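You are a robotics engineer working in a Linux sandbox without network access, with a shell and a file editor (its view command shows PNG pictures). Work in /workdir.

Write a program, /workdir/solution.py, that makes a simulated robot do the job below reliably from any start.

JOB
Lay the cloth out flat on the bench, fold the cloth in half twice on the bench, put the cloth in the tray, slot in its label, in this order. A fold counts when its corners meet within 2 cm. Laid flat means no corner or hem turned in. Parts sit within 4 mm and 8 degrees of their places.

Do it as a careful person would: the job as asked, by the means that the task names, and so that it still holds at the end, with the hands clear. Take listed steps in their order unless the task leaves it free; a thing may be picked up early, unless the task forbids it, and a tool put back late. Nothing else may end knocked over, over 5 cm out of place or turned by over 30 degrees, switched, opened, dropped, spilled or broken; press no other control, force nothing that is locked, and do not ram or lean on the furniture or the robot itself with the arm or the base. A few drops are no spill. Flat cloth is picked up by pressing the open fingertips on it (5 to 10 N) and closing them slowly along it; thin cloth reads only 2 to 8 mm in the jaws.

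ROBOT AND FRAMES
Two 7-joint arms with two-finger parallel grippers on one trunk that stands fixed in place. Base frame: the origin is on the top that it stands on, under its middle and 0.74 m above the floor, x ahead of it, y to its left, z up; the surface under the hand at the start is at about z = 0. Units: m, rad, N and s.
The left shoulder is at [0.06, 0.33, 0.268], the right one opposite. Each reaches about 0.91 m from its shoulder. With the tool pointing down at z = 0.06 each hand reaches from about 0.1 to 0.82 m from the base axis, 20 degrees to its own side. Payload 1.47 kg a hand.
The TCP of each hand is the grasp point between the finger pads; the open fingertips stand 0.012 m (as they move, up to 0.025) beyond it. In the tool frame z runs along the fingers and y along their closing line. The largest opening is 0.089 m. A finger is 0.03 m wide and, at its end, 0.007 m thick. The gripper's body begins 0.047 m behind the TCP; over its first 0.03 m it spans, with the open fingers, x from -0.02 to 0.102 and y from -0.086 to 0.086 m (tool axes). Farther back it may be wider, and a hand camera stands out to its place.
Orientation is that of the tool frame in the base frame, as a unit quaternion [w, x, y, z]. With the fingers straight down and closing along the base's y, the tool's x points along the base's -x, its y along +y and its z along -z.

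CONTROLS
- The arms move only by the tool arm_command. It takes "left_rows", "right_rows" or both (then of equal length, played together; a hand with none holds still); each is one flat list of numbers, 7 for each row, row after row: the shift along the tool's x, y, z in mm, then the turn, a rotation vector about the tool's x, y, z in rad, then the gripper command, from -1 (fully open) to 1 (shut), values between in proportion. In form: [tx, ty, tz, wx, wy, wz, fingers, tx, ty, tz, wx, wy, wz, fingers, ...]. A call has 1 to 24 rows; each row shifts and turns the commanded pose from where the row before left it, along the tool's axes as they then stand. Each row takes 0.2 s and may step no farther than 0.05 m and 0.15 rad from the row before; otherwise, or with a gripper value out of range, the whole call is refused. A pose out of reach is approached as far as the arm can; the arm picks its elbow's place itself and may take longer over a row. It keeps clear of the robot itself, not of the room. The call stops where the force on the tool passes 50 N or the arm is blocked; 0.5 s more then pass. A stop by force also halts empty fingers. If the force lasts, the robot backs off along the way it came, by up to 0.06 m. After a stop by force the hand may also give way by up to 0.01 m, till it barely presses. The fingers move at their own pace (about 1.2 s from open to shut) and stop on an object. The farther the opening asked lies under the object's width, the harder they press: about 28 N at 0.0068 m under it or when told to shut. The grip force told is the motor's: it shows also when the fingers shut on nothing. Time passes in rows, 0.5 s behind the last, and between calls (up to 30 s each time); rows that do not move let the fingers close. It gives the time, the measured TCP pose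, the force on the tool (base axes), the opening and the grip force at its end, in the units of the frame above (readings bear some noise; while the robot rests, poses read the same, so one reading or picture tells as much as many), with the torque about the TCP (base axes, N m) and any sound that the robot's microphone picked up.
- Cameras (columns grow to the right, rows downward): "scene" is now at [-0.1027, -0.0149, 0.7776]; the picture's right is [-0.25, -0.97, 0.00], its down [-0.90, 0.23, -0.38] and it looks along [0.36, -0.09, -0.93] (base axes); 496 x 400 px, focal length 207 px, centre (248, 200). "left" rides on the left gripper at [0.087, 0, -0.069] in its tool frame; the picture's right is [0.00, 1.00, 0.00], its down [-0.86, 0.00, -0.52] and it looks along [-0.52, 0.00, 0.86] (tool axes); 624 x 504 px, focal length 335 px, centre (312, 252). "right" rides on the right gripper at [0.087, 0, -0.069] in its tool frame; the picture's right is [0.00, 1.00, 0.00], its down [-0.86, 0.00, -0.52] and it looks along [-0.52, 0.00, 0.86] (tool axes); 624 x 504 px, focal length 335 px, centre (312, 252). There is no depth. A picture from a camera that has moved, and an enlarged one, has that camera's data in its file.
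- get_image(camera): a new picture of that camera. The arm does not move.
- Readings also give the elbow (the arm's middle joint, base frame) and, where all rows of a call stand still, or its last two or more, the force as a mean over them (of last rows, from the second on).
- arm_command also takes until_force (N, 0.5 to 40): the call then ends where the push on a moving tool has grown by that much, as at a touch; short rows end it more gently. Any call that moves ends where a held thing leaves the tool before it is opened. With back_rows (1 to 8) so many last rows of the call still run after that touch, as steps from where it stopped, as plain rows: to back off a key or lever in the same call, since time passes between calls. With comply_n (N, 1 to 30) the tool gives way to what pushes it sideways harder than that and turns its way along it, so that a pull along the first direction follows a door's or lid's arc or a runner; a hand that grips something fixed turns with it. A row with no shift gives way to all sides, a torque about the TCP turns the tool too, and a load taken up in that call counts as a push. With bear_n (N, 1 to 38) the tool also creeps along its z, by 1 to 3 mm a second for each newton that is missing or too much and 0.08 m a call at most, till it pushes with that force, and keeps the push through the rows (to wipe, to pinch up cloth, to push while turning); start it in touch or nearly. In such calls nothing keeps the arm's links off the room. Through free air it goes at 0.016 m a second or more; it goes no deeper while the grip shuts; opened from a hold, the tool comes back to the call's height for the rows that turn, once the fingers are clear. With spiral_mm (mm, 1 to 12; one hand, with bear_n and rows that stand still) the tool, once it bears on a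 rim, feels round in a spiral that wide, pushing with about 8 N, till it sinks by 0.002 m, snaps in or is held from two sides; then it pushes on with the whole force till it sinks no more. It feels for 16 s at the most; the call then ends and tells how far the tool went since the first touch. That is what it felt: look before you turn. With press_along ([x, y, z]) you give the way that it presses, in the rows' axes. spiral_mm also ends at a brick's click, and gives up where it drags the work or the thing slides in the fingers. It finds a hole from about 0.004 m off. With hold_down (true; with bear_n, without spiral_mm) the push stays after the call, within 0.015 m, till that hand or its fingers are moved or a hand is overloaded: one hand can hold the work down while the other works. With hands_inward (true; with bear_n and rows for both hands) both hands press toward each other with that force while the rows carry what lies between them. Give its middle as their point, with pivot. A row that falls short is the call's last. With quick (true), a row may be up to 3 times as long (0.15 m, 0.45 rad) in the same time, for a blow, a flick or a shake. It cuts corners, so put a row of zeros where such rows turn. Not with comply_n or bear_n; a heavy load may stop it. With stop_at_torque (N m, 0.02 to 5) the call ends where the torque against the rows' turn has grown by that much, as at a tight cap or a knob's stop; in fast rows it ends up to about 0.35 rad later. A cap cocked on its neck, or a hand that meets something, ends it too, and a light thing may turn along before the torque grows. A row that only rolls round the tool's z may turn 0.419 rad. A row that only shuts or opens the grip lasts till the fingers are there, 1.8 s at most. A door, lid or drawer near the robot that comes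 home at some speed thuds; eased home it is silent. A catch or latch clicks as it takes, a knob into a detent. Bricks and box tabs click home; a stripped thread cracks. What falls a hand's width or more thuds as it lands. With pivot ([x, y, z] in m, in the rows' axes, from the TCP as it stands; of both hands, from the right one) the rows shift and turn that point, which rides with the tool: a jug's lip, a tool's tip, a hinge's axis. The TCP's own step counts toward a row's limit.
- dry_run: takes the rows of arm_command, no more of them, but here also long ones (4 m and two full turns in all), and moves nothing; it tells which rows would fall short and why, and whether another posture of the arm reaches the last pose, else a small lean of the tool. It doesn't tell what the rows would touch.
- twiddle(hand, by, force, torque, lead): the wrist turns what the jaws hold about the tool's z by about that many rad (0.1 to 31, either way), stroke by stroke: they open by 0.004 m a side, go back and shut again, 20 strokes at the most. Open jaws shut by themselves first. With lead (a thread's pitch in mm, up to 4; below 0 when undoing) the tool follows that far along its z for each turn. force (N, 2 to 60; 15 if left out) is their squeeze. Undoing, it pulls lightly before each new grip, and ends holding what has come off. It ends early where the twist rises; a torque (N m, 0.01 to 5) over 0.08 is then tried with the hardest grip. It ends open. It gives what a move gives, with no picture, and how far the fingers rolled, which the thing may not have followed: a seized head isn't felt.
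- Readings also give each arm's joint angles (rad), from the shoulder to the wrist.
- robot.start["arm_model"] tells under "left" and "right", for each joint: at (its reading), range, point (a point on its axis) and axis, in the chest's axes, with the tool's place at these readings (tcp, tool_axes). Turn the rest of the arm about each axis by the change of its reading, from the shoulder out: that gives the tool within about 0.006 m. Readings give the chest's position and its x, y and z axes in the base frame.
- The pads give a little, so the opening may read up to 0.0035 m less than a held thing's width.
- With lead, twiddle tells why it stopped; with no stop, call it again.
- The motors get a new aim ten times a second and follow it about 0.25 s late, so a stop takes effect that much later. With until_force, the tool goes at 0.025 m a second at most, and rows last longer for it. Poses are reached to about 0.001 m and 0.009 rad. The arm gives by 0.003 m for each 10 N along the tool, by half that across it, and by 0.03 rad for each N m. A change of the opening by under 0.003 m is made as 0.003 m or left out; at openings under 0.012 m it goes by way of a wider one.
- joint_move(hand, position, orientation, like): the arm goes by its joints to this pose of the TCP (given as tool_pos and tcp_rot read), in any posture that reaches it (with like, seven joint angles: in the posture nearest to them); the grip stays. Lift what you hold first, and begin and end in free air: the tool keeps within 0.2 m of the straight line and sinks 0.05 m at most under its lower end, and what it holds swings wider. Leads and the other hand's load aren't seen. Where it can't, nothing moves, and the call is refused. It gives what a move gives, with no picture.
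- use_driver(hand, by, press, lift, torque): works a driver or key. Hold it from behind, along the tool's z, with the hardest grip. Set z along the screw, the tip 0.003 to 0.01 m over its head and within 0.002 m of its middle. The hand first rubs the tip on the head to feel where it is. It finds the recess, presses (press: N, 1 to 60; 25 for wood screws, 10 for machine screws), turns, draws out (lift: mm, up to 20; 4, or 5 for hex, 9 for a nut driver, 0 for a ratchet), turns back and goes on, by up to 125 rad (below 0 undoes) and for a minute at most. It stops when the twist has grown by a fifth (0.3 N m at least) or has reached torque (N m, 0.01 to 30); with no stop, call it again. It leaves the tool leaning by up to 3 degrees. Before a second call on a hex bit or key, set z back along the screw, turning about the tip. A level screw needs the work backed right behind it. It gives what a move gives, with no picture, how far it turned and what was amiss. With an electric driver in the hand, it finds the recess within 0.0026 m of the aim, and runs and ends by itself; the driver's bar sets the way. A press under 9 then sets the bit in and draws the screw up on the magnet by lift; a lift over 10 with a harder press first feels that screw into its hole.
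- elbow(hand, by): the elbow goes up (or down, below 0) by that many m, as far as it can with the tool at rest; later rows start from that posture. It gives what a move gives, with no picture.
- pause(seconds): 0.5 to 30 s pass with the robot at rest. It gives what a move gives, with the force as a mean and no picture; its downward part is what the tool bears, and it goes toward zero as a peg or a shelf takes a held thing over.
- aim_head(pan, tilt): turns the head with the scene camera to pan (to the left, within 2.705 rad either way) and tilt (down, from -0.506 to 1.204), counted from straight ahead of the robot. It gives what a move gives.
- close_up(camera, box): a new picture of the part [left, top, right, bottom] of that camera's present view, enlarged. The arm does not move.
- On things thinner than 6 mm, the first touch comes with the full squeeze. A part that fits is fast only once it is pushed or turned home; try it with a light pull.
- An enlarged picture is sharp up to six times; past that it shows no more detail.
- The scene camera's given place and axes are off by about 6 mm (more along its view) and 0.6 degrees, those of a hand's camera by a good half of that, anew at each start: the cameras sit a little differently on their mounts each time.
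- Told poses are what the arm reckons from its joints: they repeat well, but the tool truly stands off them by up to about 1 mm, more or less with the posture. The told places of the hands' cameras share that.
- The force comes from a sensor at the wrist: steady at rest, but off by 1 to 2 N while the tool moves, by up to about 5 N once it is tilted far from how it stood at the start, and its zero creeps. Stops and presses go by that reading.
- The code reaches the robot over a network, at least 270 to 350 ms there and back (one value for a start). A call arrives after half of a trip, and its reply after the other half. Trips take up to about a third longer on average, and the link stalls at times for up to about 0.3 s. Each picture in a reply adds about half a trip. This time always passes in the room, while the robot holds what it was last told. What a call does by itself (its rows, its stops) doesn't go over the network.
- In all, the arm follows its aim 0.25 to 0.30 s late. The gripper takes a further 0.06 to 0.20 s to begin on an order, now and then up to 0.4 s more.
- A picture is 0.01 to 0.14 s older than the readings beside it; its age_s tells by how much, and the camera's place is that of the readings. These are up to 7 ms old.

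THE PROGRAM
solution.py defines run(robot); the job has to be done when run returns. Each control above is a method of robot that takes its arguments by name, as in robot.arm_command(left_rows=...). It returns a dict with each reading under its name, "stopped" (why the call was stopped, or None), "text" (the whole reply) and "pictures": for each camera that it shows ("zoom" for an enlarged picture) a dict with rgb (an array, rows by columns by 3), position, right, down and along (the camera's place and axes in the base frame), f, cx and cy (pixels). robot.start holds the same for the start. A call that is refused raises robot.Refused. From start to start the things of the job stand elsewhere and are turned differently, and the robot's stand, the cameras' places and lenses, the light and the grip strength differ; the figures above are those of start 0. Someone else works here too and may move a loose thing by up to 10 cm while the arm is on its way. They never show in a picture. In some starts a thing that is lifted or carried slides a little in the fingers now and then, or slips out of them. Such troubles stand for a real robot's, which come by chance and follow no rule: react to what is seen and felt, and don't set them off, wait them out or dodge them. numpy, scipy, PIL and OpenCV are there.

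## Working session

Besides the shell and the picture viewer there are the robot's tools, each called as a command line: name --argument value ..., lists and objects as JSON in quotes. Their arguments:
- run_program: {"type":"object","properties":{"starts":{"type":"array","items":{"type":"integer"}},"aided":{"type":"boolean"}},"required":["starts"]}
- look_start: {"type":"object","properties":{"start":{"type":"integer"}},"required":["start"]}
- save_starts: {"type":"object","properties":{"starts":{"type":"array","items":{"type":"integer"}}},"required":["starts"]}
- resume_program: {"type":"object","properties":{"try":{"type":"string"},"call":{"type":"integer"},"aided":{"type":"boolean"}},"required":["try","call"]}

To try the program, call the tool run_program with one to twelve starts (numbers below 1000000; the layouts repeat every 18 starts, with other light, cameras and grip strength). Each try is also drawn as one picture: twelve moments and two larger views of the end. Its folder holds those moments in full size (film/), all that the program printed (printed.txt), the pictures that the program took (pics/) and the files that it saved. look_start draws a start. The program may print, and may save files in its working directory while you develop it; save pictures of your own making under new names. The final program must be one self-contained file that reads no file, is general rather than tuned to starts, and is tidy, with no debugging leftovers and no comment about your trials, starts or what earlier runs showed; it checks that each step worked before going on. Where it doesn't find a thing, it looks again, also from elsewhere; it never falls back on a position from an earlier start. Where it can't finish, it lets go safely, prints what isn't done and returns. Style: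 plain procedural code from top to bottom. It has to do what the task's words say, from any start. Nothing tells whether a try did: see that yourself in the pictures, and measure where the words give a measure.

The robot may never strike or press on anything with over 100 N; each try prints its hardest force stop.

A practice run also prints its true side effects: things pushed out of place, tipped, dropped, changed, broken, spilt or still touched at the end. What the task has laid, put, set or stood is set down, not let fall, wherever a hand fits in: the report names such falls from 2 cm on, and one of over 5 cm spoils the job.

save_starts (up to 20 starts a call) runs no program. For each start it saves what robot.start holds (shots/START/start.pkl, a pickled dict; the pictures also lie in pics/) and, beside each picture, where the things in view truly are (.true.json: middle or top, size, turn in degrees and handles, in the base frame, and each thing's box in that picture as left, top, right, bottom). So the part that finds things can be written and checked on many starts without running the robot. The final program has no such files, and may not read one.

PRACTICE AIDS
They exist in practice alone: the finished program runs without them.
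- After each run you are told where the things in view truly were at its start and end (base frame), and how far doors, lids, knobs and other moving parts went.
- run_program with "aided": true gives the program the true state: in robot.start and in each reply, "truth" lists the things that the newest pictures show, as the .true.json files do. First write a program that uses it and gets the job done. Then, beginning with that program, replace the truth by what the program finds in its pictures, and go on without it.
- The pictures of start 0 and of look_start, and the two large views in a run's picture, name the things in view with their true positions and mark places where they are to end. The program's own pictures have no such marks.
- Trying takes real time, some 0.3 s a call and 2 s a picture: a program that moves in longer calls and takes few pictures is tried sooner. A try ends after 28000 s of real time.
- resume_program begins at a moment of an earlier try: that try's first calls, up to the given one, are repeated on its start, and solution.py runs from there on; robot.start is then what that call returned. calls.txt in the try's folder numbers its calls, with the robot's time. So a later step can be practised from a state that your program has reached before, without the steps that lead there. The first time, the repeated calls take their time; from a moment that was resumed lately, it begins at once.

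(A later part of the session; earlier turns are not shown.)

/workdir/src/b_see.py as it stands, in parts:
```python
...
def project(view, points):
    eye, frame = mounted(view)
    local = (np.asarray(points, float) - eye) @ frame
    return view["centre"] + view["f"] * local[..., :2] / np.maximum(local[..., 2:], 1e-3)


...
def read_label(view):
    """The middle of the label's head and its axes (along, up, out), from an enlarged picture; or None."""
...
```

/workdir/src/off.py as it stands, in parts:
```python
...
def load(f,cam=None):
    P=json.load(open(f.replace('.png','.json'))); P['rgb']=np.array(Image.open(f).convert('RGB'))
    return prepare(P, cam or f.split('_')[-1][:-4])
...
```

```bash
cd /workdir/src; cat f_main.py; cat e_label.py
```

```text
# ---------------------------------------------------------------- the job

def let_go():
    """Set down whatever the hands hold, open them, and lift them clear."""
    hands = [hand for hand in BOTH if holds(hand)]
    if hands:
        play(route([{h: (at(pose(h)[0], 0.012), pose(h)[1]) for h in hands}], 0.005), until_force=3)
    for hand in BOTH:
        set_jaws([hand], min(width(hand) + 0.025, OPEN))
    for _ in range(3):
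        if not play(route([{h: (at(pose(h)[0], max(pose(h)[0][2], 0.16)), pose(h)[1]) for h in BOTH}], 0.015)):
            break


def next_step(outline, done):
    """Take the cloth one step further from the shape that it has. Gives its new outline; None once it is in the tray."""
    if is_flat(outline):
        done[:] = STEPS[:1]
        dbgt("flat")  #DBG
        return first_fold(outline)
    if done and is_strip(outline):
        done[:] = STEPS[:2]
        lengths = sides(corners(outline))
        if lengths[0] < lengths[1]: strip("strip")  #DBG
        return turn_strip(outline) if lengths[0] > lengths[1] else second_fold(outline)
    if len(done) >= 2 and is_packet(outline):
        done[:] = STEPS[:3]
        pack("packet", axes(LANDING)[0], "right"); peek(outline)  #DBG
        put_in_tray(outline)
        return None if is_in_tray() else see_cloth(work_place())
    dbgt("not flat"); (say if done else dbg)("not flat", mm(sides(corners(outline))), "%.4f" % area(outline))  #DBG
    if T("STRICT", 1) and len(done): raise KeyError("odd shape")  #DBG
    done.clear()
    return lay_flat(outline)


def look_again(outline):
    find_tray([state["tray"][:2]])
    swing_to("right", *overlook("right", centre(outline), 0.33))
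    return see_cloth(centre(outline))


def do_cloth(done):
    outline, lost = look_round(), False
    for _ in range(T("CTRIES", 20)):
        try:
            outline, lost = look_again(outline) if lost else next_step(outline, done), False
        except (Trouble, state["robot"].Refused) as trouble:
            print("Trying again: %s." % trouble)
            let_go()
            lost = True
        if outline is None:
            done[:] = STEPS[:4]
            return
    raise Trouble("the cloth did not take the shape that it should")


def do_label(done):
    lost = False
    for _ in range(T("LTRIES", 12)):
        try:
            if lost:
                park_right()
            card, lost = see_card(), False
            if card is not None:
                slot_label(draw_label(card))
                continue
            label = see_label()
            if is_seated(*label):
                dcard("end")  #DBG
                done[:] = STEPS
                return
            regain_label(*label)
        except (Trouble, state["robot"].Refused) as trouble:
            print("Trying again: %s." % trouble)
            dcard("trouble")  #DBG
            let_go()
            lost = True
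    raise Trouble("the label could not be slotted in")


def begin(robot):
    state.update(robot=robot, now=dict(robot.start), opening={h: robot.start[h + "_grip_width"] for h in BOTH},
                 mount={camera: np.zeros(6) for camera in ("left", "right", "scene")}, misfit=dict.fromkeys(BOTH, 0.9))


def run(robot):
    begin(robot)
    done = []
    try:
        do_cloth(done)
        do_label(done)
    except (Trouble, robot.Refused) as trouble:
        let_go()
        print("Gave up: %s. Not done: %s." % (trouble, "; ".join(STEPS[len(done):])))


# ---------------------------------------------------------------- the label

def card_grip(across):
    """Jaws that close along this heading. Close by the shoulder, the wrist leans away to leave the elbow room."""
    holder = state["tray"][:2] - 0.11 * axes(state["tray"][2])[0] - shoulder("left")[:2]
    return down(wrap(across, 180) - 90, -np.sign(holder[1]) * np.clip(200 * (0.36 - np.linalg.norm(holder)), 0, 25))


def see_card():
    """The card in its stand behind the tray; None if the stand is empty. The tray is found anew as well."""
    for shift in ([0, 0], [0.01, -0.03]):
        u = axes(state["tray"][2])[0]
        near = state["tray"][:2] + 0.17 * u + shift
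        swing_to("left", at(near - 0.082 * u, 0.25), down(state["tray"][2]))
        open_wide("left")
        view = snap("left")
        note_tray(view)
        card = find_card(view, near)
        if card is not None:
            return card
    return None


def draw_label(card):
    """Grip the card in its stand. Gives where the middle of its foot is in the tool's frame."""
    turn = card_grip(card[2])
    grip = at(card, CARD_TOP + 0.002) - 0.018 * at(turn[:2, 2], 0)
    dbg("card", mm(card[:2]), "%.1f" % card[2], "tray", mm(state["tray"][:2]), "%.1f" % wrap(state["tray"][2]))  #DBG
    move({"left": (at(grip, 0.12), turn, 0.03)})
    move({"left": (grip, turn)}, step=0.015)
    set_jaws(["left"], 0.0)
    if not holds("left"):
        raise Trouble("the label was not gripped")
    dcard("gripped")  #DBG
    return pose("left")[1].T @ (at(card, 0.009) - pose("left")[0])


def see_label():
    """Look for the label over the tray, then all around it. Gives its head and axes."""
    for shift in ([-0.02, 0], [0.19, -0.03], [0, -0.27], [0.17, 0.08], [0.15, -0.2], [-0.13, 0], [0, 0.16], [-0.1, -0.25]):
        swing_to("left", *overlook("left", state["tray"][:2] + shift, 0.22))
        open_wide("left")
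        label = find_label("left")
        if label is not None:
            dlabel(label)  #DBG
            return label
    raise KeyError("label not found")  #DBG
    raise Trouble("the label was not found")


def lies_flat(card):
    return card[2, 2] > 0.965


def edge_grip(head, card):
    """Pose for taking a card by its head's short edges. A flat card is caught only by the corners of leaning fingertips."""
    along = unit(at(card[:, 0], card[2, 0] * (abs(card[2, 0]) > 0.07)))
    up = unit([0, 0, 1] - along[2] * along)
    turn = np.array([np.cross(up, along), along, -up]).T
    if not lies_flat(card):
        return head + 0.008 * up, turn, up
    turn = turn @ Rotation.from_euler("y", LEAN, degrees=True).as_matrix()
    return head - turn @ CORNER, turn, up


def lift_by_edges(hand, head, card):
    """Look at a lying card from close by and lift it. Gives its axes as it lay."""
    grip, turn, up = edge_grip(head, card)
    swing_to(hand, grip + 0.16 * up, turn)
    move({hand: (grip + 0.09 * up, turn, OPEN)})
    head, card = find_label(hand) or (head, card)
    dlabel((head, card))  #DBG
    grip, turn, up = edge_grip(head, card)
    move(*[{hand: (grip + height * up, turn)} for height in (0.09, 0.02)], step=0.02)
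    free = {hand: twist(hand)}
    felt = play(route([{hand: (grip - 0.012 * up, turn)}], 0.003), until_force=3)
    dbg("edges", bool(felt), mm(pose(hand)[0] - grip))  #DBG
    if felt:
        bear_evenly(free, OPEN, 5, 4)
    for openings in ([0.086, 0.086, 0.083, 0.083], [0.08] * 3, [0.077] * 3, [0.077] * 2):
        play({hand: [(*pose(hand), opening) for opening in openings]}, **({"bear_n": 4} if felt else {}))
    dbg("closed", (1000 * pose(hand)[0]).round(1), "w %.1f" % (1000 * width(hand)), state["now"][hand + "_finger_force"], state["now"][hand + "_wrist_force"])  #DBG
    rise([hand], 0.14, 0.008)
    if not holds(hand):
        raise Trouble("the label was not gripped")
    return card


def pass_label():
    """The left hand takes the card from the right one by its faces. Gives where its foot is in the left tool's frame."""
    head, right, left = at(work_place() + [0.02, 0.1], 0.16), down(90, -30 - LEAN), down(0, 0, -60)
    move({"right": (head - right @ CORNER, right)}, step=0.02)
    if not holds("right"):
        raise Trouble("the label slipped out")
    swing_to("left", head - 0.1 * left[:, 2], left)
    set_jaws(["left"], 0.022)
    move({"left": (head - 0.016 * left[:, 2], left)}, step=0.01)
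    set_jaws(["left"], 0.0)
    if not holds("left"):
        raise Trouble("the label was not handed over")
    set_jaws(["right"], OPEN)
    move({"right": (head - 0.09 * right[:, 2], right)}, step=0.015)
    dcard("passed")  #DBG
    park_right()
    swing_to("left", at(state["tray"][:2] - [0.11, 0.02], 0.2), card_grip(state["tray"][2]))
    return np.array([0.0, 0.0, 0.016 + FOOT])


def regain_label(head, card):
    """Slot in a fallen card by way of the right hand; one that it cannot take as it lies is laid on the free bench."""
    hand = "right" if np.linalg.norm((head - shoulder("right"))[:2]) < 0.66 else "left"
    if hand == "right":
        swing_to("left", *overlook("left", state["tray"][:2] + [0.0, 0.32], 0.28))
    card = lift_by_edges(hand, head, card)
    if hand == "right" and lies_flat(card):
        slot_label(pass_label())
        return
    turn = down(-90 * SIDE[hand], -LEAN * lies_flat(card))
    move(*[{hand: (at(work_place() + [0.0, 0.05], z), turn)} for z in (0.14, 0.07)], step=0.02)
    touch(hand, -0.014)
    set_jaws([hand], OPEN)
    rise([hand], 0.14)
    park_right()


def feel(foot, across, along):
    """Lower the card by the tray's holder till it meets something. Gives the height of its foot there."""
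    u, v = axes(state["tray"][2])
    turn, point = card_grip(state["tray"][2]), state["tray"][:2] + (across - 0.1086) * u + along * v
    here = pose("left")[0] + pose("left")[1] @ foot
    clear = 0.071 if np.linalg.norm(here[:2] - point) < 0.02 else 0.095
    rise(["left"], clear - (pose("left")[1] @ foot)[2], 0.01)
    move({"left": (at(point, clear) - turn @ foot, turn)}, step=0.02)
    play(route([{"left": (at(point, 0.033) - turn @ foot, turn)}], 0.003), until_force=4)
    height = (pose("left")[0] + pose("left")[1] @ foot)[2]
    dcard("feel %s h %.1f" % (mm([across, along]), height * 1000))  #DBG
    if not holds("left"):
        raise Trouble("the label slipped out")
    return height


def what_is_under(foot, across, along):
    height = feel(foot, across, along)
    return next((part for part, level in HOLDER.items() if abs(height - level) < 0.0025), None)


def seat_label(foot):
    """Feel for the holder's back plate, then for its slot and the slot's ends. Gives whether the card went home."""
    across = -0.0025
    part = what_is_under(foot, across, 0.0)
    while part == "end" and across > -0.008:
        across -= 0.002
        part = what_is_under(foot, across, 0.0)
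    for along in [0.0] + [0.0013 * k * side for k in range(1, 6) for side in (-1, 1)]:
        if part == "end":
            part = what_is_under(foot, across, along)
        while part == "back" and across < 0.006:
            across += 0.001
            part = what_is_under(foot, across, along)
    return part == "floor"


def slot_label(foot):
    """Carry the card to its slot. If it has slid in the fingers, find its foot anew on the tray's side wall."""
    for _ in range(4):
        if seat_label(foot):
            set_jaws(["left"], 0.02)
            rise(["left"], 0.14, 0.015)
            return
        foot = foot + pose("left")[1].T @ [0, 0, RIM - feel(foot, 0.04, -0.108)]
    raise Trouble("the label did not go into its slot")


def is_seated(head, turn):
    """Whether a label that is seen with this head and these axes stands in the tray's holder."""
    seat = at(state["tray"][:2] - 0.1086 * axes(state["tray"][2])[0], HOLDER["floor"] + FOOT)
    dbg("seated?", mm(head - seat), turn[2].round(2))  #DBG
    return np.linalg.norm(head - seat) < 0.008 and abs(turn[2, 2]) < 0.3
```

```bash
cd /workdir/src; cat b_see.py; cat c_find.py
```

```text
# ---------------------------------------------------------------- pictures

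def prepare(picture, camera):
    """A picture with its colours as floats and its camera's axes as the columns of a matrix."""
    return {"camera": camera, "rgb": np.asarray(picture["rgb"], np.float32), "f": picture["f"],
            "centre": np.array([picture["cx"], picture["cy"]], float), "eye": np.array(picture["position"], float),
            "frame": np.array([picture["right"], picture["down"], picture["along"]], float).T}


def snap(camera):
    view = prepare(call("get_image", camera=camera)["pictures"][camera], camera)
    if camera in BOTH and width(camera) > OPEN - 0.0005 and state["misfit"][camera] > 0.35:
        calibrate(view)
    return view


def mounted(view):
    """Place and axes of a view's camera, with what is known of its mount's error."""
    error = state["mount"][view["camera"]]
    return view["eye"] + view["frame"] @ error[:3], view["frame"] @ Rotation.from_rotvec(error[3:]).as_matrix()


def project(view, points):
    eye, frame = mounted(view)
    local = (np.asarray(points, float) - eye) @ frame
    return view["centre"] + view["f"] * local[..., :2] / np.maximum(local[..., 2:], 1e-3)


def on_plane(view, pixels, z):
    eye, frame = mounted(view)
    slope = (np.asarray(pixels, float) - view["centre"]) / view["f"]
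    ray = slope @ frame[:, :2].T + frame[:, 2]
    return (eye + ray * (z - eye[2]) / np.minimum(ray[..., 2:], -1e-3))[..., :2]


def sample(image, pixels):
    return ndimage.map_coordinates(image, [pixels[..., 1], pixels[..., 0]], order=1, mode="nearest")


def calibrate(view):
    """Find how a hand's camera truly sits on its mount, from the outline of the open fingers."""
    hand = view["camera"]
    grey = cv2.GaussianBlur(cv2.resize(view["rgb"][..., 0], None, fx=3, fy=3, interpolation=cv2.INTER_CUBIC), (0, 0), 1.5)
    window, white = np.ones((19, 19), np.uint8), np.percentile(grey, 80)
    light, dark = cv2.dilate(grey, window), cv2.erode(grey, window)
    finger = np.where((light > 0.4 * white) & (dark < 0.3 * white), grey < (light + dark) / 2, grey < 0.3 * white)
    inside, outside = (cv2.distanceTransform(m.astype(np.uint8), cv2.DIST_L2, 0) for m in (finger, ~finger))
    distance = cv2.GaussianBlur(np.where(finger, 0.5 - inside, outside - 0.5), (0, 0), 0.8)
    edges = np.concatenate([np.linspace(*edge) for edge in FINGER_EDGES]) / 1000
    edges = np.r_[edges, edges * [1, -1, 1]]
    in_tool = dict(view, eye=CAMERA_PLACE, frame=CAMERA_AXES)
    spread, before = np.array([0.004] * 3 + [0.002, 0.003, 0.006]), state["mount"][hand]

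    def miss(error):
        state["mount"][hand] = error
        return np.r_[sample(distance, 3 * project(in_tool, edges) + 1), 0.75 * error / spread]

    fit = least_squares(miss, before, x_scale=spread, loss="soft_l1")
    misfit = float(np.sqrt(np.mean(np.minimum(fit.fun[:-6] ** 2, 2.25))))
    state["mount"][hand] = fit.x if misfit < state["misfit"][hand] else before
    state["misfit"][hand] = min(misfit, state["misfit"][hand])
    dbg("calibrate", hand, (fit.x * 1000).round(1), "%.2f" % misfit)  #DBG


def tint(view, other):
    """How much redder each pixel is than the pale bench: log of red over green (1) or over blue (2)."""
    colour = cv2.GaussianBlur(view["rgb"], (0, 0), 0.7) + 4
    ratio = np.log(colour[..., 0] / colour[..., other])
    return ratio - np.median(ratio[colour[..., 1] >= np.percentile(colour[..., 1], 75)])


def rims(mask):
    return [rim[:, 0] for rim in cv2.findContours(mask.astype(np.uint8), cv2.RETR_EXTERNAL, cv2.CHAIN_APPROX_NONE)[0]]


def is_whole(view, rim):
    return rim.min() > 2 and (rim.max(0) < np.array(view["rgb"].shape[1::-1]) - 3).all()


def cloth_outline(view, z=0.002, level=0.52):
    """Outline of the cloth at height z, and whether the picture holds all of it; None if there is none."""
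    red = tint(view, 1)
    pixels = np.dstack(np.indices(red.shape)[::-1])
    red[np.linalg.norm(on_plane(view, pixels, z), axis=2) > ROOM] = 0
    count, labels = cv2.connectedComponents((red > level).astype(np.uint8))
    votes = np.bincount(labels[red > 0.68], minlength=count)
    if votes.max() < 40 or area(on_plane(view, rims(labels == votes.argmax())[0], z)) < 0.004:
        return None, False
    rim = np.concatenate(rims((votes > 0.2 * votes.max())[labels]))
    return on_plane(view, rim, z), is_whole(view, rim)


def corner(outline, u, v):
    """The corner of an outline that points along u + v."""
    a, b = outline @ u, outline @ v
    tip = np.argmax(a + b)
    near = np.hypot(a - a[tip], b - b[tip]) < 0.018
    return a[near].max() * u + b[near].max() * v


def corners(outline, ahead=0.0):
    """Far right, far left, near left and near right corner, with far about the heading `ahead`."""
    angle = cv2.minAreaRect((outline * 1000).astype(np.float32))[2]
    u, v = axes(ahead + wrap(angle - ahead, 90))
    return np.array([corner(outline, u * s, v * t) for s, t in ((1, -1), (1, 1), (-1, 1), (-1, -1))])


def sides(quad):
    """Lengths of the far, left, near and right side."""
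    return np.linalg.norm(np.roll(quad, -1, 0) - quad, axis=1)


def centre(outline):
    return (outline.min(0) + outline.max(0)) / 2


def area(outline):
    return cv2.contourArea((outline * 1000).astype(np.float32)) / 1e6


def off_outline(view, rim, boxes, spot):
    """Distance in pixels of each point of a rim from the outline of boxes that stand at (x, y, heading)."""
    u, v = axes(spot[2])
    gaps = []
    for along, across, heights in boxes:
        tips = project(view, [at(spot[:2] + a * u + b * v, z) for a in along for b in across for z in heights])
        planes = ConvexHull(tips).equations
        gaps.append((rim @ planes[:, :2].T + planes[:, 2]).max(1))
    return np.min(gaps, 0) + 0.5


def find_wooden(view, boxes, turns, near=(0.4, 0.0), within=0.7):
    """Where a wooden thing of this shape stands in a view, as (x, y, heading); None if it is not seen."""
    along, across, heights = boxes[0]
    size, best = np.sort([np.ptp(along), np.ptp(across)]), (0.55, None)
    bridge = np.ones((2 * int(0.005 * view["f"] / view["eye"][2]) + 1,) * 2, np.uint8)
    brown = tint(view, 2)
    masks = [cv2.morphologyEx((brown > level).astype(np.uint8), cv2.MORPH_CLOSE, bridge) for level in (0.18, 0.25, 0.35, 0.45)]
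    for rim in [rim for mask in masks for rim in rims(mask)]:
        middle, extent, angle = cv2.minAreaRect((on_plane(view, rim, heights[1]) * 1000).astype(np.float32))
        middle, unlike = np.divide(middle, 1000), np.abs(np.sort(extent) / 1000 - 1.1 * size) > 0.12 * size + 0.008
        if unlike.any() or not is_whole(view, rim) or np.linalg.norm(middle - near) > within:
            continue
        for quarter in range(turns):
            guess = [*middle, angle + 90 * quarter]
            fit = least_squares(lambda spot: off_outline(view, rim, boxes, spot), guess, loss="cauchy",
                                x_scale=[0.001, 0.001, 1.0])
            score = np.mean(np.abs(fit.fun) < 1.2 + 0.0006 * view["f"] / view["eye"][2])
            if score > best[0]:
                best = score, fit.x
    dbg("find", view["camera"], len(boxes), "%.2f" % best[0], best[1])  #DBG
    return best[1]


def find_card(view, near):
    """The bright top edge of the card in its stand, as (x, y, heading); None if it is not seen."""
    stand = find_wooden(view, STAND, 2, near, 0.15)
    if stand is None:
        return None
    u, v = axes(stand[2])
    across, along = np.arange(-0.008, 0.008, 0.0003), np.arange(-0.055, 0.055, 0.0003)
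    light = sample(view["rgb"][..., 2], project(view, [[at(stand[:2] + a * u + b * v, CARD_TOP) for b in along] for a in across]))
    row = light.mean(1).argmax()
    line = light[max(row - 5, 0):row + 6].max(0)
    dim, bright = np.percentile(line, [10, 70])
    ends = along[line >= (dim + bright) / 2][[0, -1]]
    dbg("card edge %.1f %.2f" % (np.ptp(ends) * 1000, bright / dim))  #DBG
    if abs(np.ptp(ends) - CARD) > 0.005 or bright < 1.3 * dim:
        return None
    return np.r_[stand[:2] + across[row] * u + ends.mean() * v, wrap(stand[2], 180)]


def ink(view, dimmest):
    """How much darker each pixel is than pale paper close about it."""
    size = 2 * int(0.002 * view["f"] / view["eye"][2]) + 3
    colour = cv2.GaussianBlur(view["rgb"], (0, 0), size / 12)
    paper = cv2.morphologyEx(colour, cv2.MORPH_CLOSE, np.ones((size, size), np.uint8)) + 4
    return (1 - (colour[..., 1] + 4) / paper[..., 1]) * (paper[..., 1] > 0.7 * paper[..., 0]) * (paper[..., 1] > dimmest)


def print_sized(view, rim):
    """Whether a rim has about the size of the border that is printed on the label."""
    short, long = np.sort(cv2.minAreaRect((on_plane(view, rim, 0.02) * 1000).astype(np.float32))[1])
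    return 60 < long < 110 and 6 < short < 45


def off_border(view, rim, spot):
    """Distance in mm of a rim from the inside of the label's printed border, at (x, y, z, heading, pitch, roll)."""
    eye, frame = mounted(view)
    turn = Rotation.from_euler("ZXY", spot[3:], degrees=True).as_matrix()
    rays, source = np.c_[(rim - view["centre"]) / view["f"], np.ones(len(rim))] @ frame.T @ turn, (eye - spot[:3]) @ turn
    beyond = np.abs(source - rays * source[2] / rays[:, 2:])[:, :2] - BORDER + 0.002
    return 1000 * (np.linalg.norm(np.maximum(beyond, 0), axis=1) + np.minimum(beyond.max(1), 0) - 0.002)


def foot_shows(view, head, turn):
    """How well the edges in a picture fit a foot below the label's head."""
    def contrast(inner, outer):
        pixels = project(view, head + np.array([np.linspace(*inner, 15), np.linspace(*outer, 15)]) / 1000 @ turn.T[:2])
        return np.mean([np.median(np.abs(np.diff(np.log(sample(view["rgb"][..., k], pixels) + 4), axis=0))) for k in range(3)])

    return np.median([contrast(((-28, -36), (28, -36)), ((-28, -39), (28, -39)))] + [
        contrast(((30.5 * s, -19), (30.5 * s, -34)), ((33.5 * s, -19), (33.5 * s, -34))) for s in (1, -1)]) - contrast(
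        ((-28, -14.2), (28, -14.2)), ((-28, -17), (28, -17)))


def read_label(view):
    """The middle of the label's head and its axes (along, up, out), from an enlarged picture; or None."""
    best = 0.3, None
    for level in (0.15, 0.25):
        found, nesting = cv2.findContours((ink(view, 15) > level).astype(np.uint8), cv2.RETR_CCOMP, cv2.CHAIN_APPROX_NONE)
        for rim in [r[::3, 0] for k, r in enumerate(found) if nesting[0, k, 3] >= 0 and print_sized(view, r[:, 0])]:
            middle, extent, angle = cv2.minAreaRect((on_plane(view, rim, 0.02) * 1000).astype(np.float32))
            for pitch in (-60, -20, 20, 60):
                guess = [*np.divide(middle, 1000), 0.02, angle + 90 * (extent[0] < extent[1]), pitch, 0.0]
                fit = least_squares(lambda spot: off_border(view, rim, spot), guess, loss="cauchy", f_scale=0.3,
                                    x_scale=[0.001] * 3 + [1.0] * 3)
                if np.abs(fit.fun).mean() < best[0] and -0.01 < fit.x[2] < 0.1:
                    best = np.abs(fit.fun).mean(), fit.x
    if best[1] is None:
        return None
    head, turn = best[1][:3], Rotation.from_euler("ZXY", best[1][3:], degrees=True).as_matrix()
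    dbg("label %.2f" % best[0], mm(head), best[1][3:].round(), np.round([foot_shows(view, head, turn * [s, s, 1]) for s in (1, -1)], 2))  #DBG
    return head, max((turn, turn * [-1, -1, 1]), key=lambda way: foot_shows(view, head, way))


def find_label(hand):
    """Look closely where a hand's view looks most like print. Gives the label's head and axes, or None."""
    view = snap(hand)
    density, box = cv2.GaussianBlur(np.clip(ink(view, 35), 0.05, 0.25), (0, 0), 11)[:400], np.array([220, 180])
    for _ in range(3):
        peak = cv2.minMaxLoc(density)[3]
        start = np.clip(peak - box // 2, 0, view["rgb"].shape[1::-1] - box - 1)
        zoom = call("close_up", camera=hand, box=[*start.tolist(), *(start + box).tolist()])["pictures"]["zoom"]
        label = read_label(prepare(zoom, hand))
        if label is not None:
            return label
        cv2.circle(density, peak, 45, 0.0, -1)
    return None


def overlook(hand, point, z, side=0.0):
    """A pose at height z, within easy reach, from which the hand's camera has this point in free view."""
    base = shoulder(hand)[:2]
    out = point[:2] + axes(side)[0] * (0.42 * z - 0.058) - base
    return at(base + unit(out) * np.clip(np.linalg.norm(out), 0.33, 0.62), z), down(side)


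# ---------------------------------------------------------------- finding things

def park_left():
    """The left hand waits over the tray, out of the right hand's way."""
    move({"left": (*overlook("left", state["tray"][:2] + [0.03, 0], 0.25), OPEN)})


def park_right():
    """The right hand waits beside the free bench, out of the left hand's way."""
    swing_to("right", *overlook("right", work_place() - [0.0, 0.22], 0.28))


def note_tray(view):
    """Take the tray's place from a view that shows it; once known, the side of its holder is kept."""
    tray = find_wooden(view, TRAY, 4)
    if tray is not None:
        known = state.get("tray", tray)[2]
        state["tray"] = np.r_[tray[:2], wrap(known + wrap(tray[2] - known, 90))]
    return tray is not None


def find_tray(guesses):
    """Look down on the tray from the left hand, over each guess in turn and then over the places around."""
    around = [guesses[0] + shift for shift in ([0.0, 0.1], [0.0, -0.1], [-0.1, 0.0], [0.1, 0.0])]
    for point in guesses + around:
        swing_to("left", *overlook("left", point + [0.03, 0], 0.25))
        open_wide("left")
        if note_tray(snap("left")):
            return
    raise Trouble("the tray was not found")


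def see_cloth(guess, z=0.33):
    """The whole outline of the cloth, seen from the right hand, which looks around if it has to."""
    others = [guess + shift for shift in ([0, -0.2], [0.15, 0], [-0.15, -0.3], [0, 0.2])]
    for _ in range(8):
        move({"right": (*overlook("right", guess, z), OPEN)})
        outline, whole = cloth_outline(snap("right"))
        if outline is None:
            guess, z = others.pop(0) if others else guess, 0.33
        elif whole and np.linalg.norm(centre(outline) - guess) < 0.06:
            dbg("seen", mm(corners(outline)), mm(sides(corners(outline))), "%.4f" % area(outline))  #DBG
            return outline
        else:
            guess, z = centre(outline), z if whole else min(z + 0.05, 0.38)
    raise Trouble("the cloth was not found")


def look_round():
    """Find the tray and the cloth, beginning with what the first pictures show. Gives the cloth's outline."""
    views = {camera: prepare(picture, camera) for camera, picture in state["robot"].start["pictures"].items()}
    tray = find_wooden(views["scene"], TRAY, 4)
    find_tray(([] if tray is None else [tray[:2]]) + [pose("left")[0][:2]])
    seen = [cloth_outline(views[camera])[0] for camera in ("scene", "right")]
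    guess = centre(np.concatenate([outline for outline in seen if outline is not None] or [[pose("right")[0][:2]]]))
    swing_to("right", *overlook("right", guess, 0.33))
    return see_cloth(guess)
```

```bash
cd /workdir/src; cat dbg.py t_begin.py t_none.py t_cloth.py off.py; ls ../runs/193_start70/pics | tail -30; cat ../dev/last.sh
```

```text
def dbg(*a):
    np.set_printoptions(precision=4, suppress=True, linewidth=200)
    with open("log.txt", "a") as f: print("[%.0f]" % state["now"]["time"], *a, file=f)
def say(*a):
    dbg(*a); print(*a)
def truth(name="cloth"):
    t = state["now"].get("truth")
    if not t: return None
    for x in (t["things"] if isinstance(t, dict) else t):
        if x["name"] == name: return x
def mm(a):
    return (np.array(a) * 1000).round().astype(int).tolist()
def dbgt(tag):
    c = truth()
    if c:
        C = np.array(c["own_corners"]); D = np.linalg.norm(C[:, None] - C[None], axis=2)
        others = [(mm(t["centre"]), t["yaw"]) for t in state["now"]["truth"] if t["name"] in ("tray", "label card") and "centre" in t]
        if others != state.get("others", others): dbg("OTHERS", state["others"], "->", others)
        state["others"] = others
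        dbg("  TRUE", tag, "open %.2f top %.3f" % (c["lies_open"], c["top_z"]), mm(C), "sides", mm(sides(C)), "max %.0f" % (D.max() * 1000))
def dzoom(hand, view, point, w):
    u, v = project(view, point); h = w * 0.7
    H, W = view["rgb"].shape[:2]
    u = np.clip(u, w / 2 + 1, W - 1 - w / 2); v = np.clip(v, h / 2 + 1, H - 1 - h / 2)
    return prepare(call("close_up", camera=hand, box=[int(u - w / 2), int(v - h / 2), int(u + w / 2), int(v + h / 2)])["pictures"]["zoom"], hand)
def dhand(tag, hands=BOTH):
    n = state["now"]
    for h in hands: dbg("  ", tag, h, n[h + "_tool_pos"], "F", n[h + "_wrist_force"], "w", n[h + "_grip_width"], "q", n[h + "_joint angles"])
def rel(tag):
    C = np.array(truth()["own_corners"]); D = np.linalg.norm(C[:, None] - C[None], axis=2)
    say("%-10s" % tag, "mean", mm(C.mean(0)), "rel", mm(C - C.mean(0)), "pairs %.0f %.0f max %.0f top %.0f" % (D[0, 3] * 1000, D[1, 2] * 1000, D.max() * 1000, truth()["top_z"] * 1000))
def dpull(tag):
    l, r = pose("left")[0], pose("right")[0]; d = unit(l - r); n = state["now"]
    dbg("   %s apart %.1f pull %.1f %.1f w %.1f %.1f z %.0f %.0f" % (tag, np.linalg.norm(l - r) * 1000, -np.dot(n["left_wrist_force"], d), np.dot(n["right_wrist_force"], d), width("left") * 1000, width("right") * 1000, l[2] * 1000, r[2] * 1000))
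def strip(tag):
    if not truth(): return
    C = np.array(truth()["own_corners"]); v = unit((C[1] + C[2] - C[0] - C[3])[:2]); u = np.array([v[1], -v[0]])
    e = lambda a, b: mm([(C[a] - C[b])[:2] @ u, (C[a] - C[b])[:2] @ v])
    say("%-10s" % tag, "top-bottom (ahead, left): right", e(0, 3), "left", e(1, 2), "len", mm(sides(C)[[0, 2]]), "top %.0f" % (truth()["top_z"] * 1000))
_call = call
def call(control, **args):
    reply = _call(control, **args)
    if state.get("trace") is not None and control == "arm_command":
        o, u, v = state["trace"]; out = []
        for h in BOTH:
            p, r = pose(h); n = state["now"]
            out.append("%s u %.1f v %.1f z %.1f roll %.0f yaw %.0f Fu %.1f Fv %.1f Fz %.1f w %.1f" % (h[0], (p[:2] - o) @ u * 1000, (p[:2] - o) @ v * 1000, p[2] * 1000, r[:2, 2] @ u * 1000, r[:2, 0] @ u * 1000,
                       np.dot(n[h + "_wrist_force"][:2], u), np.dot(n[h + "_wrist_force"][:2], v), n[h + "_wrist_force"][2], width(h) * 1000))
        dbg(" | ".join(out))
    return reply
def dry(*stops):
    rows = {}
    for hand in stops[0]:
        place, turn = pose(hand); rows[hand + "_rows"] = []
        for stop in stops:
            p, r = stop[hand][:2]
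            rows[hand + "_rows"] += [*(turn.T @ (p - place) * 1000), *Rotation.from_matrix(turn.T @ r).as_rotvec(), float(np.clip(1 - 2 * state["opening"][hand] / OPEN, -1, 1))]
            place, turn = p, r
    return state["robot"].dry_run(**{k: [float(x) for x in r] for k, r in rows.items()})["text"]
def local(tag, u, cam="left"):
    if not state["robot"].start.get("truth"): return
    if cam != "right": snap(cam)
    if not truth(): return say(tag, "cloth not in view")
    C = np.array(truth()["own_corners"]); D = np.linalg.norm(C[:, None] - C[None], axis=2); R = C - C.mean(0)
    say("%-8s" % tag, "along", mm(R[:, :2] @ u), "lat", mm(R[:, :2] @ [-u[1], u[0]]), "z", mm(R[:, 2]), "rot %.0f max %.0f top %.0f" % ((R[0] - R[1] + R[3] - R[2])[:2] @ [-u[1], u[0]] * 500, D.max() * 1000, truth()["top_z"] * 1000))
def T(name, default):
    return globals().get("PAR", {}).get(name, default)
def dcard(tag):
    n = state["now"]; p, r = pose("left")
    if state["robot"].start.get("truth") and not tag.startswith(("feel", "gripped")): snap("left")
    c = truth("label card")
    dbg(tag, "w %.1f" % (width("left") * 1000), "tcp", (p * 1000).round(1), "elbow", mm(n["left_elbow"]), "" if not c else ("card", mm(c["centre"]), "in tool", mm(r.T @ (c["centre"] - p)), c["yaw"], c["tilt"], mm(c["foot_top_z"])))
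    if c and tag == "end": say("card", mm(c["centre"]), c["yaw"], c["tilt"])
def dlabel(label):
    c = truth("label card")
    if c: dbg("label err", mm(label[0] - 0.011 * label[1][:, 1] - c["centre"]), "yaw %.0f/%.0f" % (heading(label[1][:, 0]), c["yaw"]), "tilt %.0f/%.0f" % (np.degrees(np.arccos(label[1][2, 2])), c["tilt"]))
def pack(tag, u, cam="left"):
    if not state["robot"].start.get("truth"): return
    if cam == "both": snap("right")
    if cam != "right": snap("left")
    if not truth(): return say(tag, "cloth not in view")
    C = np.array(truth()["own_corners"]); D = np.linalg.norm(C[:, None] - C[None], axis=2); R = (C - C.mean(0)) * 1000
    a, l = R[:, :2] @ u, R[:, :2] @ [-u[1], u[0]]
    if tag == "hang": a = R[:, 2]
    say("%-8s" % tag, "al", a.round().astype(int).tolist(), "lat", l.round().astype(int).tolist(),
        "| outer %.0f inner %.0f gap %.0f rot %.0f m %.0f MAX %.0f top %.0f" % (a[1] - a[0], a[2] - a[3], (a[0] + a[1] - a[2] - a[3]) / 2, (l[0] - l[1] + l[3] - l[2]) / 2, l[0] - l[1] - l[3] + l[2], D.max() * 1000, truth()["top_z"] * 1000))
def prelift():
    if not state["robot"].start.get("truth") or not T("PRE", 0): return
    views = {h: snap(h) for h in BOTH}
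    tips = {h: (pose(h)[0] + TIPS * pose(h)[1][:, 2])[:2] for h in BOTH}
    v = unit(tips["left"] - tips["right"]); u = np.array([v[1], -v[0]])
    C = (tquad() - tips["left"]) @ np.array([u, v]).T * 1000
    say("prelift  along", C[:, 0].round().astype(int).tolist(), "lat", C[:, 1].round().astype(int).tolist(), "| outer %.0f inner %.0f" % (C[0, 0] + C[1, 0], C[3, 0] + C[2, 0]))
    for h in BOTH:
        o = cloth_outline(views[h], 0.004)[0]
        dbg("   ", h, [mm((corner(o, u * s, v * t) - tips["left"]) @ np.array([u, v]).T) for s, t in ((1, 1), (-1, 1), (1, -1), (-1, -1))])
def landings(end, half):
    u, v = axes(LANDING)
    for name, V in T("LV", []):
        def stop(s, z, t=42, side=0.0, yaw=0.0, wide=0.0): return pair(end - s * u + side * v, z, LANDING + yaw, half + wide, 90, (8, 14), t)
        path = V.get("PATH", ((0.16, 0.175), (0.145, 0.135), (0.06, 0.09), (0.022, 0.06), (0.0, 0.044)))
        try:
            move(stop(*path[0]), step=0.015)
            move(*[stop(*p) for p in path[1:]], step=V.get("STEP", 0.012))
            pack(name, u)
            move(stop(0.04, 0.09), stop(0.12, 0.15), stop(0.14, 0.18), step=0.02)
        except Trouble as t: say(name, t)
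    if T("LV", []): move(pair(end - 0.16 * u, 0.175, LANDING, half, 90, (8, 14), 42), step=0.015)
def peek(outline):
    if not T("PEEK", 0): return
    c = corners(outline, LANDING)[3]
    for name, place, turn in (("top", at(c + axes(0)[0] * -0.02, 0.10), down(0)), ("side", at(c + axes(-60)[0] * 0.075, 0.075), down(-60, 35))):
        try:
            swing_to("right", place + [0, 0, 0.06], turn); move({"right": (place, turn, OPEN)})
            v = snap("right"); dzoom("right", v, at(c, 0.003), 160)
            dbg("peek", name, np.array(truth()["own_corners"]).round(4).tolist() if truth() else None)
        except (Trouble, state["robot"].Refused) as t: say("peek", name, t)
    rise(["right"], 0.2)


def resume(robot):
    begin(robot)
    for h in BOTH:
        if robot.start[h + "_finger_force"] > 0.8: state["opening"][h] = 0.0
    y = 0.41 if truth("bench")["top"][1] > 0 else 0.01
    state["tray"] = np.array([0.38, y, 0.0])

def tquad():
    return np.array(truth()["own_corners"])[:, :2]


def run(robot):
    begin(robot)
    do_cloth([])
import json, glob, time, pickle, re
from PIL import Image
for f in ('a_base','b_see','dbg'): exec(open('/workdir/src/%s.py'%f).read())
np.set_printoptions(precision=3,suppress=True,linewidth=200)
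class Rb: pass
rb=Rb(); rb.start=pickle.load(open('/workdir/shots/0/start.pkl','rb'))
def reset():
    state.update(robot=rb, now={'time':0}, mount={c: np.zeros(6) for c in ("left","right","scene")}, misfit={h:1.5 for h in BOTH})
reset()
def load(f,cam=None):
    P=json.load(open(f.replace('.png','.json'))); P['rgb']=np.array(Image.open(f).convert('RGB'))
    return prepare(P, cam or f.split('_')[-1][:-4])
def true_corners(d,tag):
    l=[l for l in open(d+'/printed.txt') if 'TRUE '+tag in l][-1]
    return np.array(eval(re.search(r'\[\[.*\]\]',l).group(0)))/1000
163_zoom.json
163_zoom.png
164_zoom.json
164_zoom.png
165_zoom.json
165_zoom.png
167_left.json
167_left.png
168_zoom.json
168_zoom.png
169_zoom.json
169_zoom.png
170_zoom.json
170_zoom.png
173_left.json
173_left.png
174_zoom.json
174_zoom.png
175_zoom.json
175_zoom.png
176_zoom.json
176_zoom.png
178_left.json
178_left.png
179_zoom.json
179_zoom.png
180_zoom.json
180_zoom.png
181_zoom.json
181_zoom.png
#!/bin/bash
D=${D:-$(ls -d /workdir/runs/* | tail -1)}
grep -vE "calibrate|touch|  pinch (left|right)|swing|find " $D/log.txt | cut -c1-${1:-170}
```

```bash
cd /workdir; python3 - <<'E'
from PIL import Image
d='runs/193_start70/pics/'
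import glob
print(sorted(glob.glob(d+'1[34]*.png')))
ims=[Image.open(d+n).convert('RGB') for n in ('141_left.png','142_zoom.png','143_zoom.png','144_zoom.png')]
print([i.size for i in ims])
W=Image.new('RGB',(1248,1008))
for k,i in enumerate(ims): W.paste(i.resize((624,504)),((k%2)*624,(k//2)*504))
W.save('/tmp/m.png')
E
tail -30 runs/193_start70/log.txt | cut -c1-200
```

```text
['runs/193_start70/pics/136_left.png', 'runs/193_start70/pics/138_left.png', 'runs/193_start70/pics/141_left.png', 'runs/193_start70/pics/142_zoom.png', 'runs/193_start70/pics/143_zoom.png', 'runs/193_start70/pics/144_zoom.png', 'runs/193_start70/pics/146_left.png', 'runs/193_start70/pics/147_zoom.png', 'runs/193_start70/pics/148_zoom.png', 'runs/193_start70/pics/149_zoom.png']
[(624, 504), (624, 504), (624, 504), (624, 504)]
[124] uneven [ 0.26 -0.25]
[133] ridge [4, 3] 0 56
[136] short left [ 0.4087 -0.1948  0.185 ] [-0.0007  0.0024 -0.01  ]
[158] calibrate right [ 1.  -2.  -7.7  6.9  0.2 -3.6] 0.61
[158] seen [[401, -417], [474, -280], [333, -207], [277, -340]] [156, 158, 144, 146] 0.0204
[158] packet   al [5, -4, -4, 2] lat [5, -7, 4, -1] | outer -9 inner -7 gap 2 rot 4 m 16 MAX 15 top 23
[164] find left 2 0.84 [0.3802 0.0108 0.0083]
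[164] packet [158, 144, 146, 156] 0.0204
[168] packet [160, 145, 146, 156] 0.0208
[175] uneven [1.05]
[177] uneven [0.61]
[178] uneven [0.29]
[181] scoop 4.0
[196] in tray  al [2, -1, -3, 2] lat [4, -9, 6, -1] | outer -3 inner -5 gap 1 rot 3 m 20 MAX 15 top 38
[196] in tray? [[56, -82], [71, 70], [-83, 88], [-87, -57]] [153, 155, 144, 145] 0.0199
[199] find left 2 0.79 [  0.38     0.0106 359.894 ]
[199] find left 1 0.88 [  0.5507  -0.0301 180.0374]
[199] card edge 80.4 1.91
[199] card [551, -29] 0.0 tray [380, 11] -0.1
[207] gripped w 1.6 tcp [551.2 -29.4  62.1] elbow [252, 219, 467] ('card', [550, -30, 35], 'in tool', [1, 1, 27], 90.0, 90, [9, 62])
[217] feel [-2, 0] h 64.5 w 1.6 tcp [268.7   9.2 117.6] elbow [58, 306, 565] ('card', [268, 9, 91], 'in tool', [0, 1, 27], 90.0, 90, [65, 118])
[221] feel [-2, 0] h 64.7 w 1.6 tcp [270.1  10.7 117.8] elbow [58, 307, 565] ('card', [270, 10, 91], 'in tool', [1, 0, 27], 90.0, 90, [65, 118])
[225] feel [0, 0] h 64.3 w 1.6 tcp [270.9  10.9 117.4] elbow [58, 307, 565] ('card', [271, 10, 91], 'in tool', [1, 0, 26], 90.0, 90, [65, 117])
[231] feel [0, 0] h 38.7 w 1.6 tcp [271.5   9.9  91.8] elbow [75, 295, 563] ('card', [271, 10, 65], 'in tool', [0, 1, 27], 90.0, 90, [39, 92])
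[239] find left 2 0.55 None
[239] find left 1 0.87 [  0.5518  -0.0305 180.156 ]
[239] card edge 107.4 1.10
[242] find left 2 0.69 [  0.3802   0.0109 360.0619]
[242] find left 1 0.88 [  0.5517  -0.0304 179.9118]
[242] card edge 109.8 1.12
```

View /tmp/m.png

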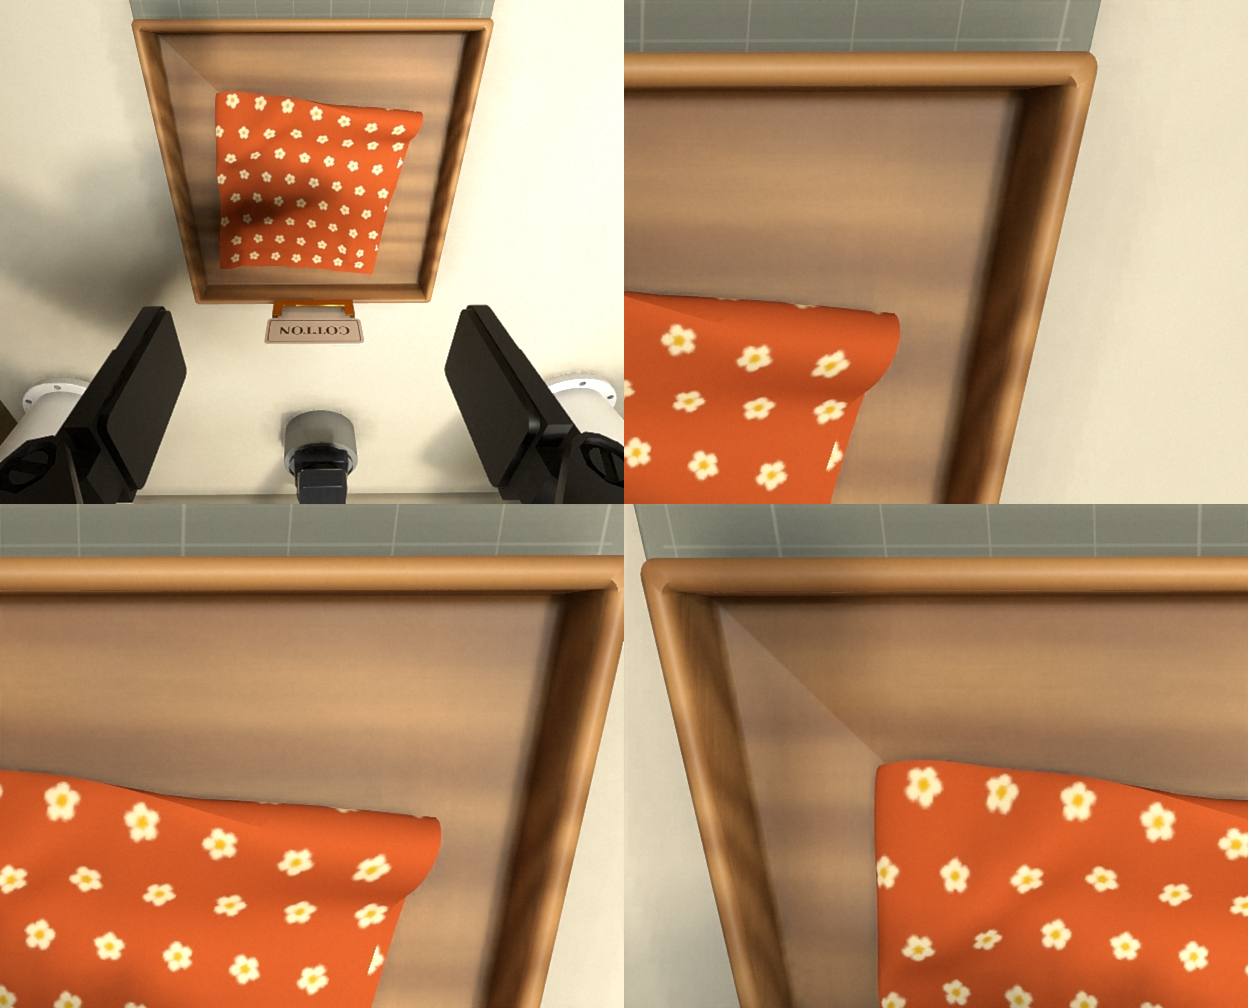

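```bash
cd /workdir/src; cat > /tmp/o1.py <<'E'
exec(open('/workdir/src/off.py').read())
import os
def dens(view, k):
    size = 2 * int(0.002 * view["f"] / view["eye"][2]) + 3
    colour = cv2.GaussianBlur(view["rgb"], (0, 0), size / 12)
    paper = cv2.morphologyEx(colour, cv2.MORPH_CLOSE, np.ones((size, size), np.uint8)) + 4
    i=(1 - (colour[..., 1] + 4) / paper[..., 1]) * (paper[..., 1] > 0.7 * paper[..., 0]) * (paper[..., 1] > 35)*(paper[...,2]>k*paper[...,0])
    return cv2.GaussianBlur(np.clip(i, 0.05, 0.25), (0, 0), 11)[:400]
for d in sorted(glob.glob('/workdir/runs/1[6-9]*_start*')):
    fs=sorted(glob.glob(d+'/pics/*.png'))
    for a,b in zip(fs,fs[1:]+['']):
        pass
    k=0
    while k<len(fs):
        if 'zoom' not in fs[k] and k+1<len(fs) and 'zoom' in fs[k+1] and 'scene' not in fs[k]:
            v=load(fs[k]); j=k+1; lab=None
            while j<len(fs) and 'zoom' in fs[j]: j+=1
            if j-k-1<3 or d.endswith('193_start70'):
                z=load(fs[j-1], v['camera']); lab=read_label(z)
                px=project(v,lab[0]) if lab else np.array([315,330])
                out=[]
                for kk in (0,0.5,0.56,0.62):
                    D=dens(v,kk); r=None
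                    for n in range(8):
                        p=cv2.minMaxLoc(D)[3]
                        if np.abs(p-px).max()<55: r=n;break
                        cv2.circle(D,p,45,0.0,-1)
                    out.append(r)
                if lab or fs[k].endswith('141_left.png'): print(fs[k][14:],out)
            k=j
        else: k+=1
E
cd /tmp; timeout 200 python3 /tmp/o1.py
```

```text
166_start43/pics/020_left.png [0, 0, 0, 0]
166_start43/pics/041_right.png [1, 0, 0, 0]
167_start60/pics/037_left.png [0, 0, 0, 0]
167_start60/pics/058_right.png [0, 0, 0, 0]
167_start61/pics/053_left.png [1, 0, 0, 0]
167_start62/pics/037_left.png [0, 0, 0, 0]
167_start62/pics/058_right.png [0, 0, 0, 0]
167_start62/pics/126_left.png [0, 0, 0, 0]
167_start62/pics/250_left.png [0, 0, 0, 0]
167_start62/pics/283_left.png [0, 0, 0, 0]
167_start63/pics/032_left.png [0, 0, 0, 0]
167_start63/pics/056_left.png [0, 0, 0, 0]
167_start63/pics/079_left.png [0, 0, 0, 0]
167_start63/pics/103_left.png [0, 0, 0, 0]
167_start63/pics/125_left.png [0, 0, 0, 0]
167_start63/pics/146_left.png [0, 0, 0, 0]
167_start63/pics/168_left.png [0, 0, 0, 0]
167_start63/pics/189_left.png [0, 0, 0, 0]
167_start64/pics/032_left.png [0, 0, 0, 0]
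167_start64/pics/053_right.png [0, 0, 0, 0]
167_start75/pics/048_left.png [0, 0, 0, None]
168_start101/pics/146_left.png [0, 0, 0, 0]
168_start102/pics/143_left.png [0, 0, 0, 0]
168_start104/pics/137_left.png [1, 0, 0, 0]
168_start104/pics/172_left.png [0, 0, 0, 0]
168_start104/pics/205_left.png [0, 0, 0, 0]
168_start104/pics/237_left.png [0, 0, 0, 0]
168_start104/pics/269_left.png [0, 0, 0, 0]
168_start104/pics/301_left.png [0, 0, 0, 0]
168_start104/pics/333_left.png [0, 0, 0, 0]
190_start66/pics/024_right.png [1, 1, 1, 3]
190_start66/pics/044_right.png [0, 0, 0, 2]
190_start66/pics/061_right.png [0, 0, 0, 1]
190_start66/pics/078_right.png [0, 0, 0, 2]
190_start66/pics/094_right.png [0, 0, 0, 2]
190_start66/pics/109_right.png [0, 0, 0, 1]
192_start69/pics/031_left.png [0, 0, 0, 0]
192_start69/pics/082_left.png [0, 0, 0, 0]
192_start69/pics/088_right.png [0, 0, 0, 0]
192_start69/pics/145_left.png [0, 0, 0, 0]
192_start69/pics/151_right.png [0, 2, 2, 2]
192_start69/pics/176_left.png [0, 0, 0, 0]
192_start69/pics/182_right.png [0, 0, 0, 0]
193_start65/pics/135_left.png [1, 0, 0, 0]
193_start70/pics/141_left.png [6, 0, 0, 0]
193_start71/pics/158_left.png [0, 0, 0, 0]
193_start73/pics/155_left.png [0, 0, 0, 0]
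```

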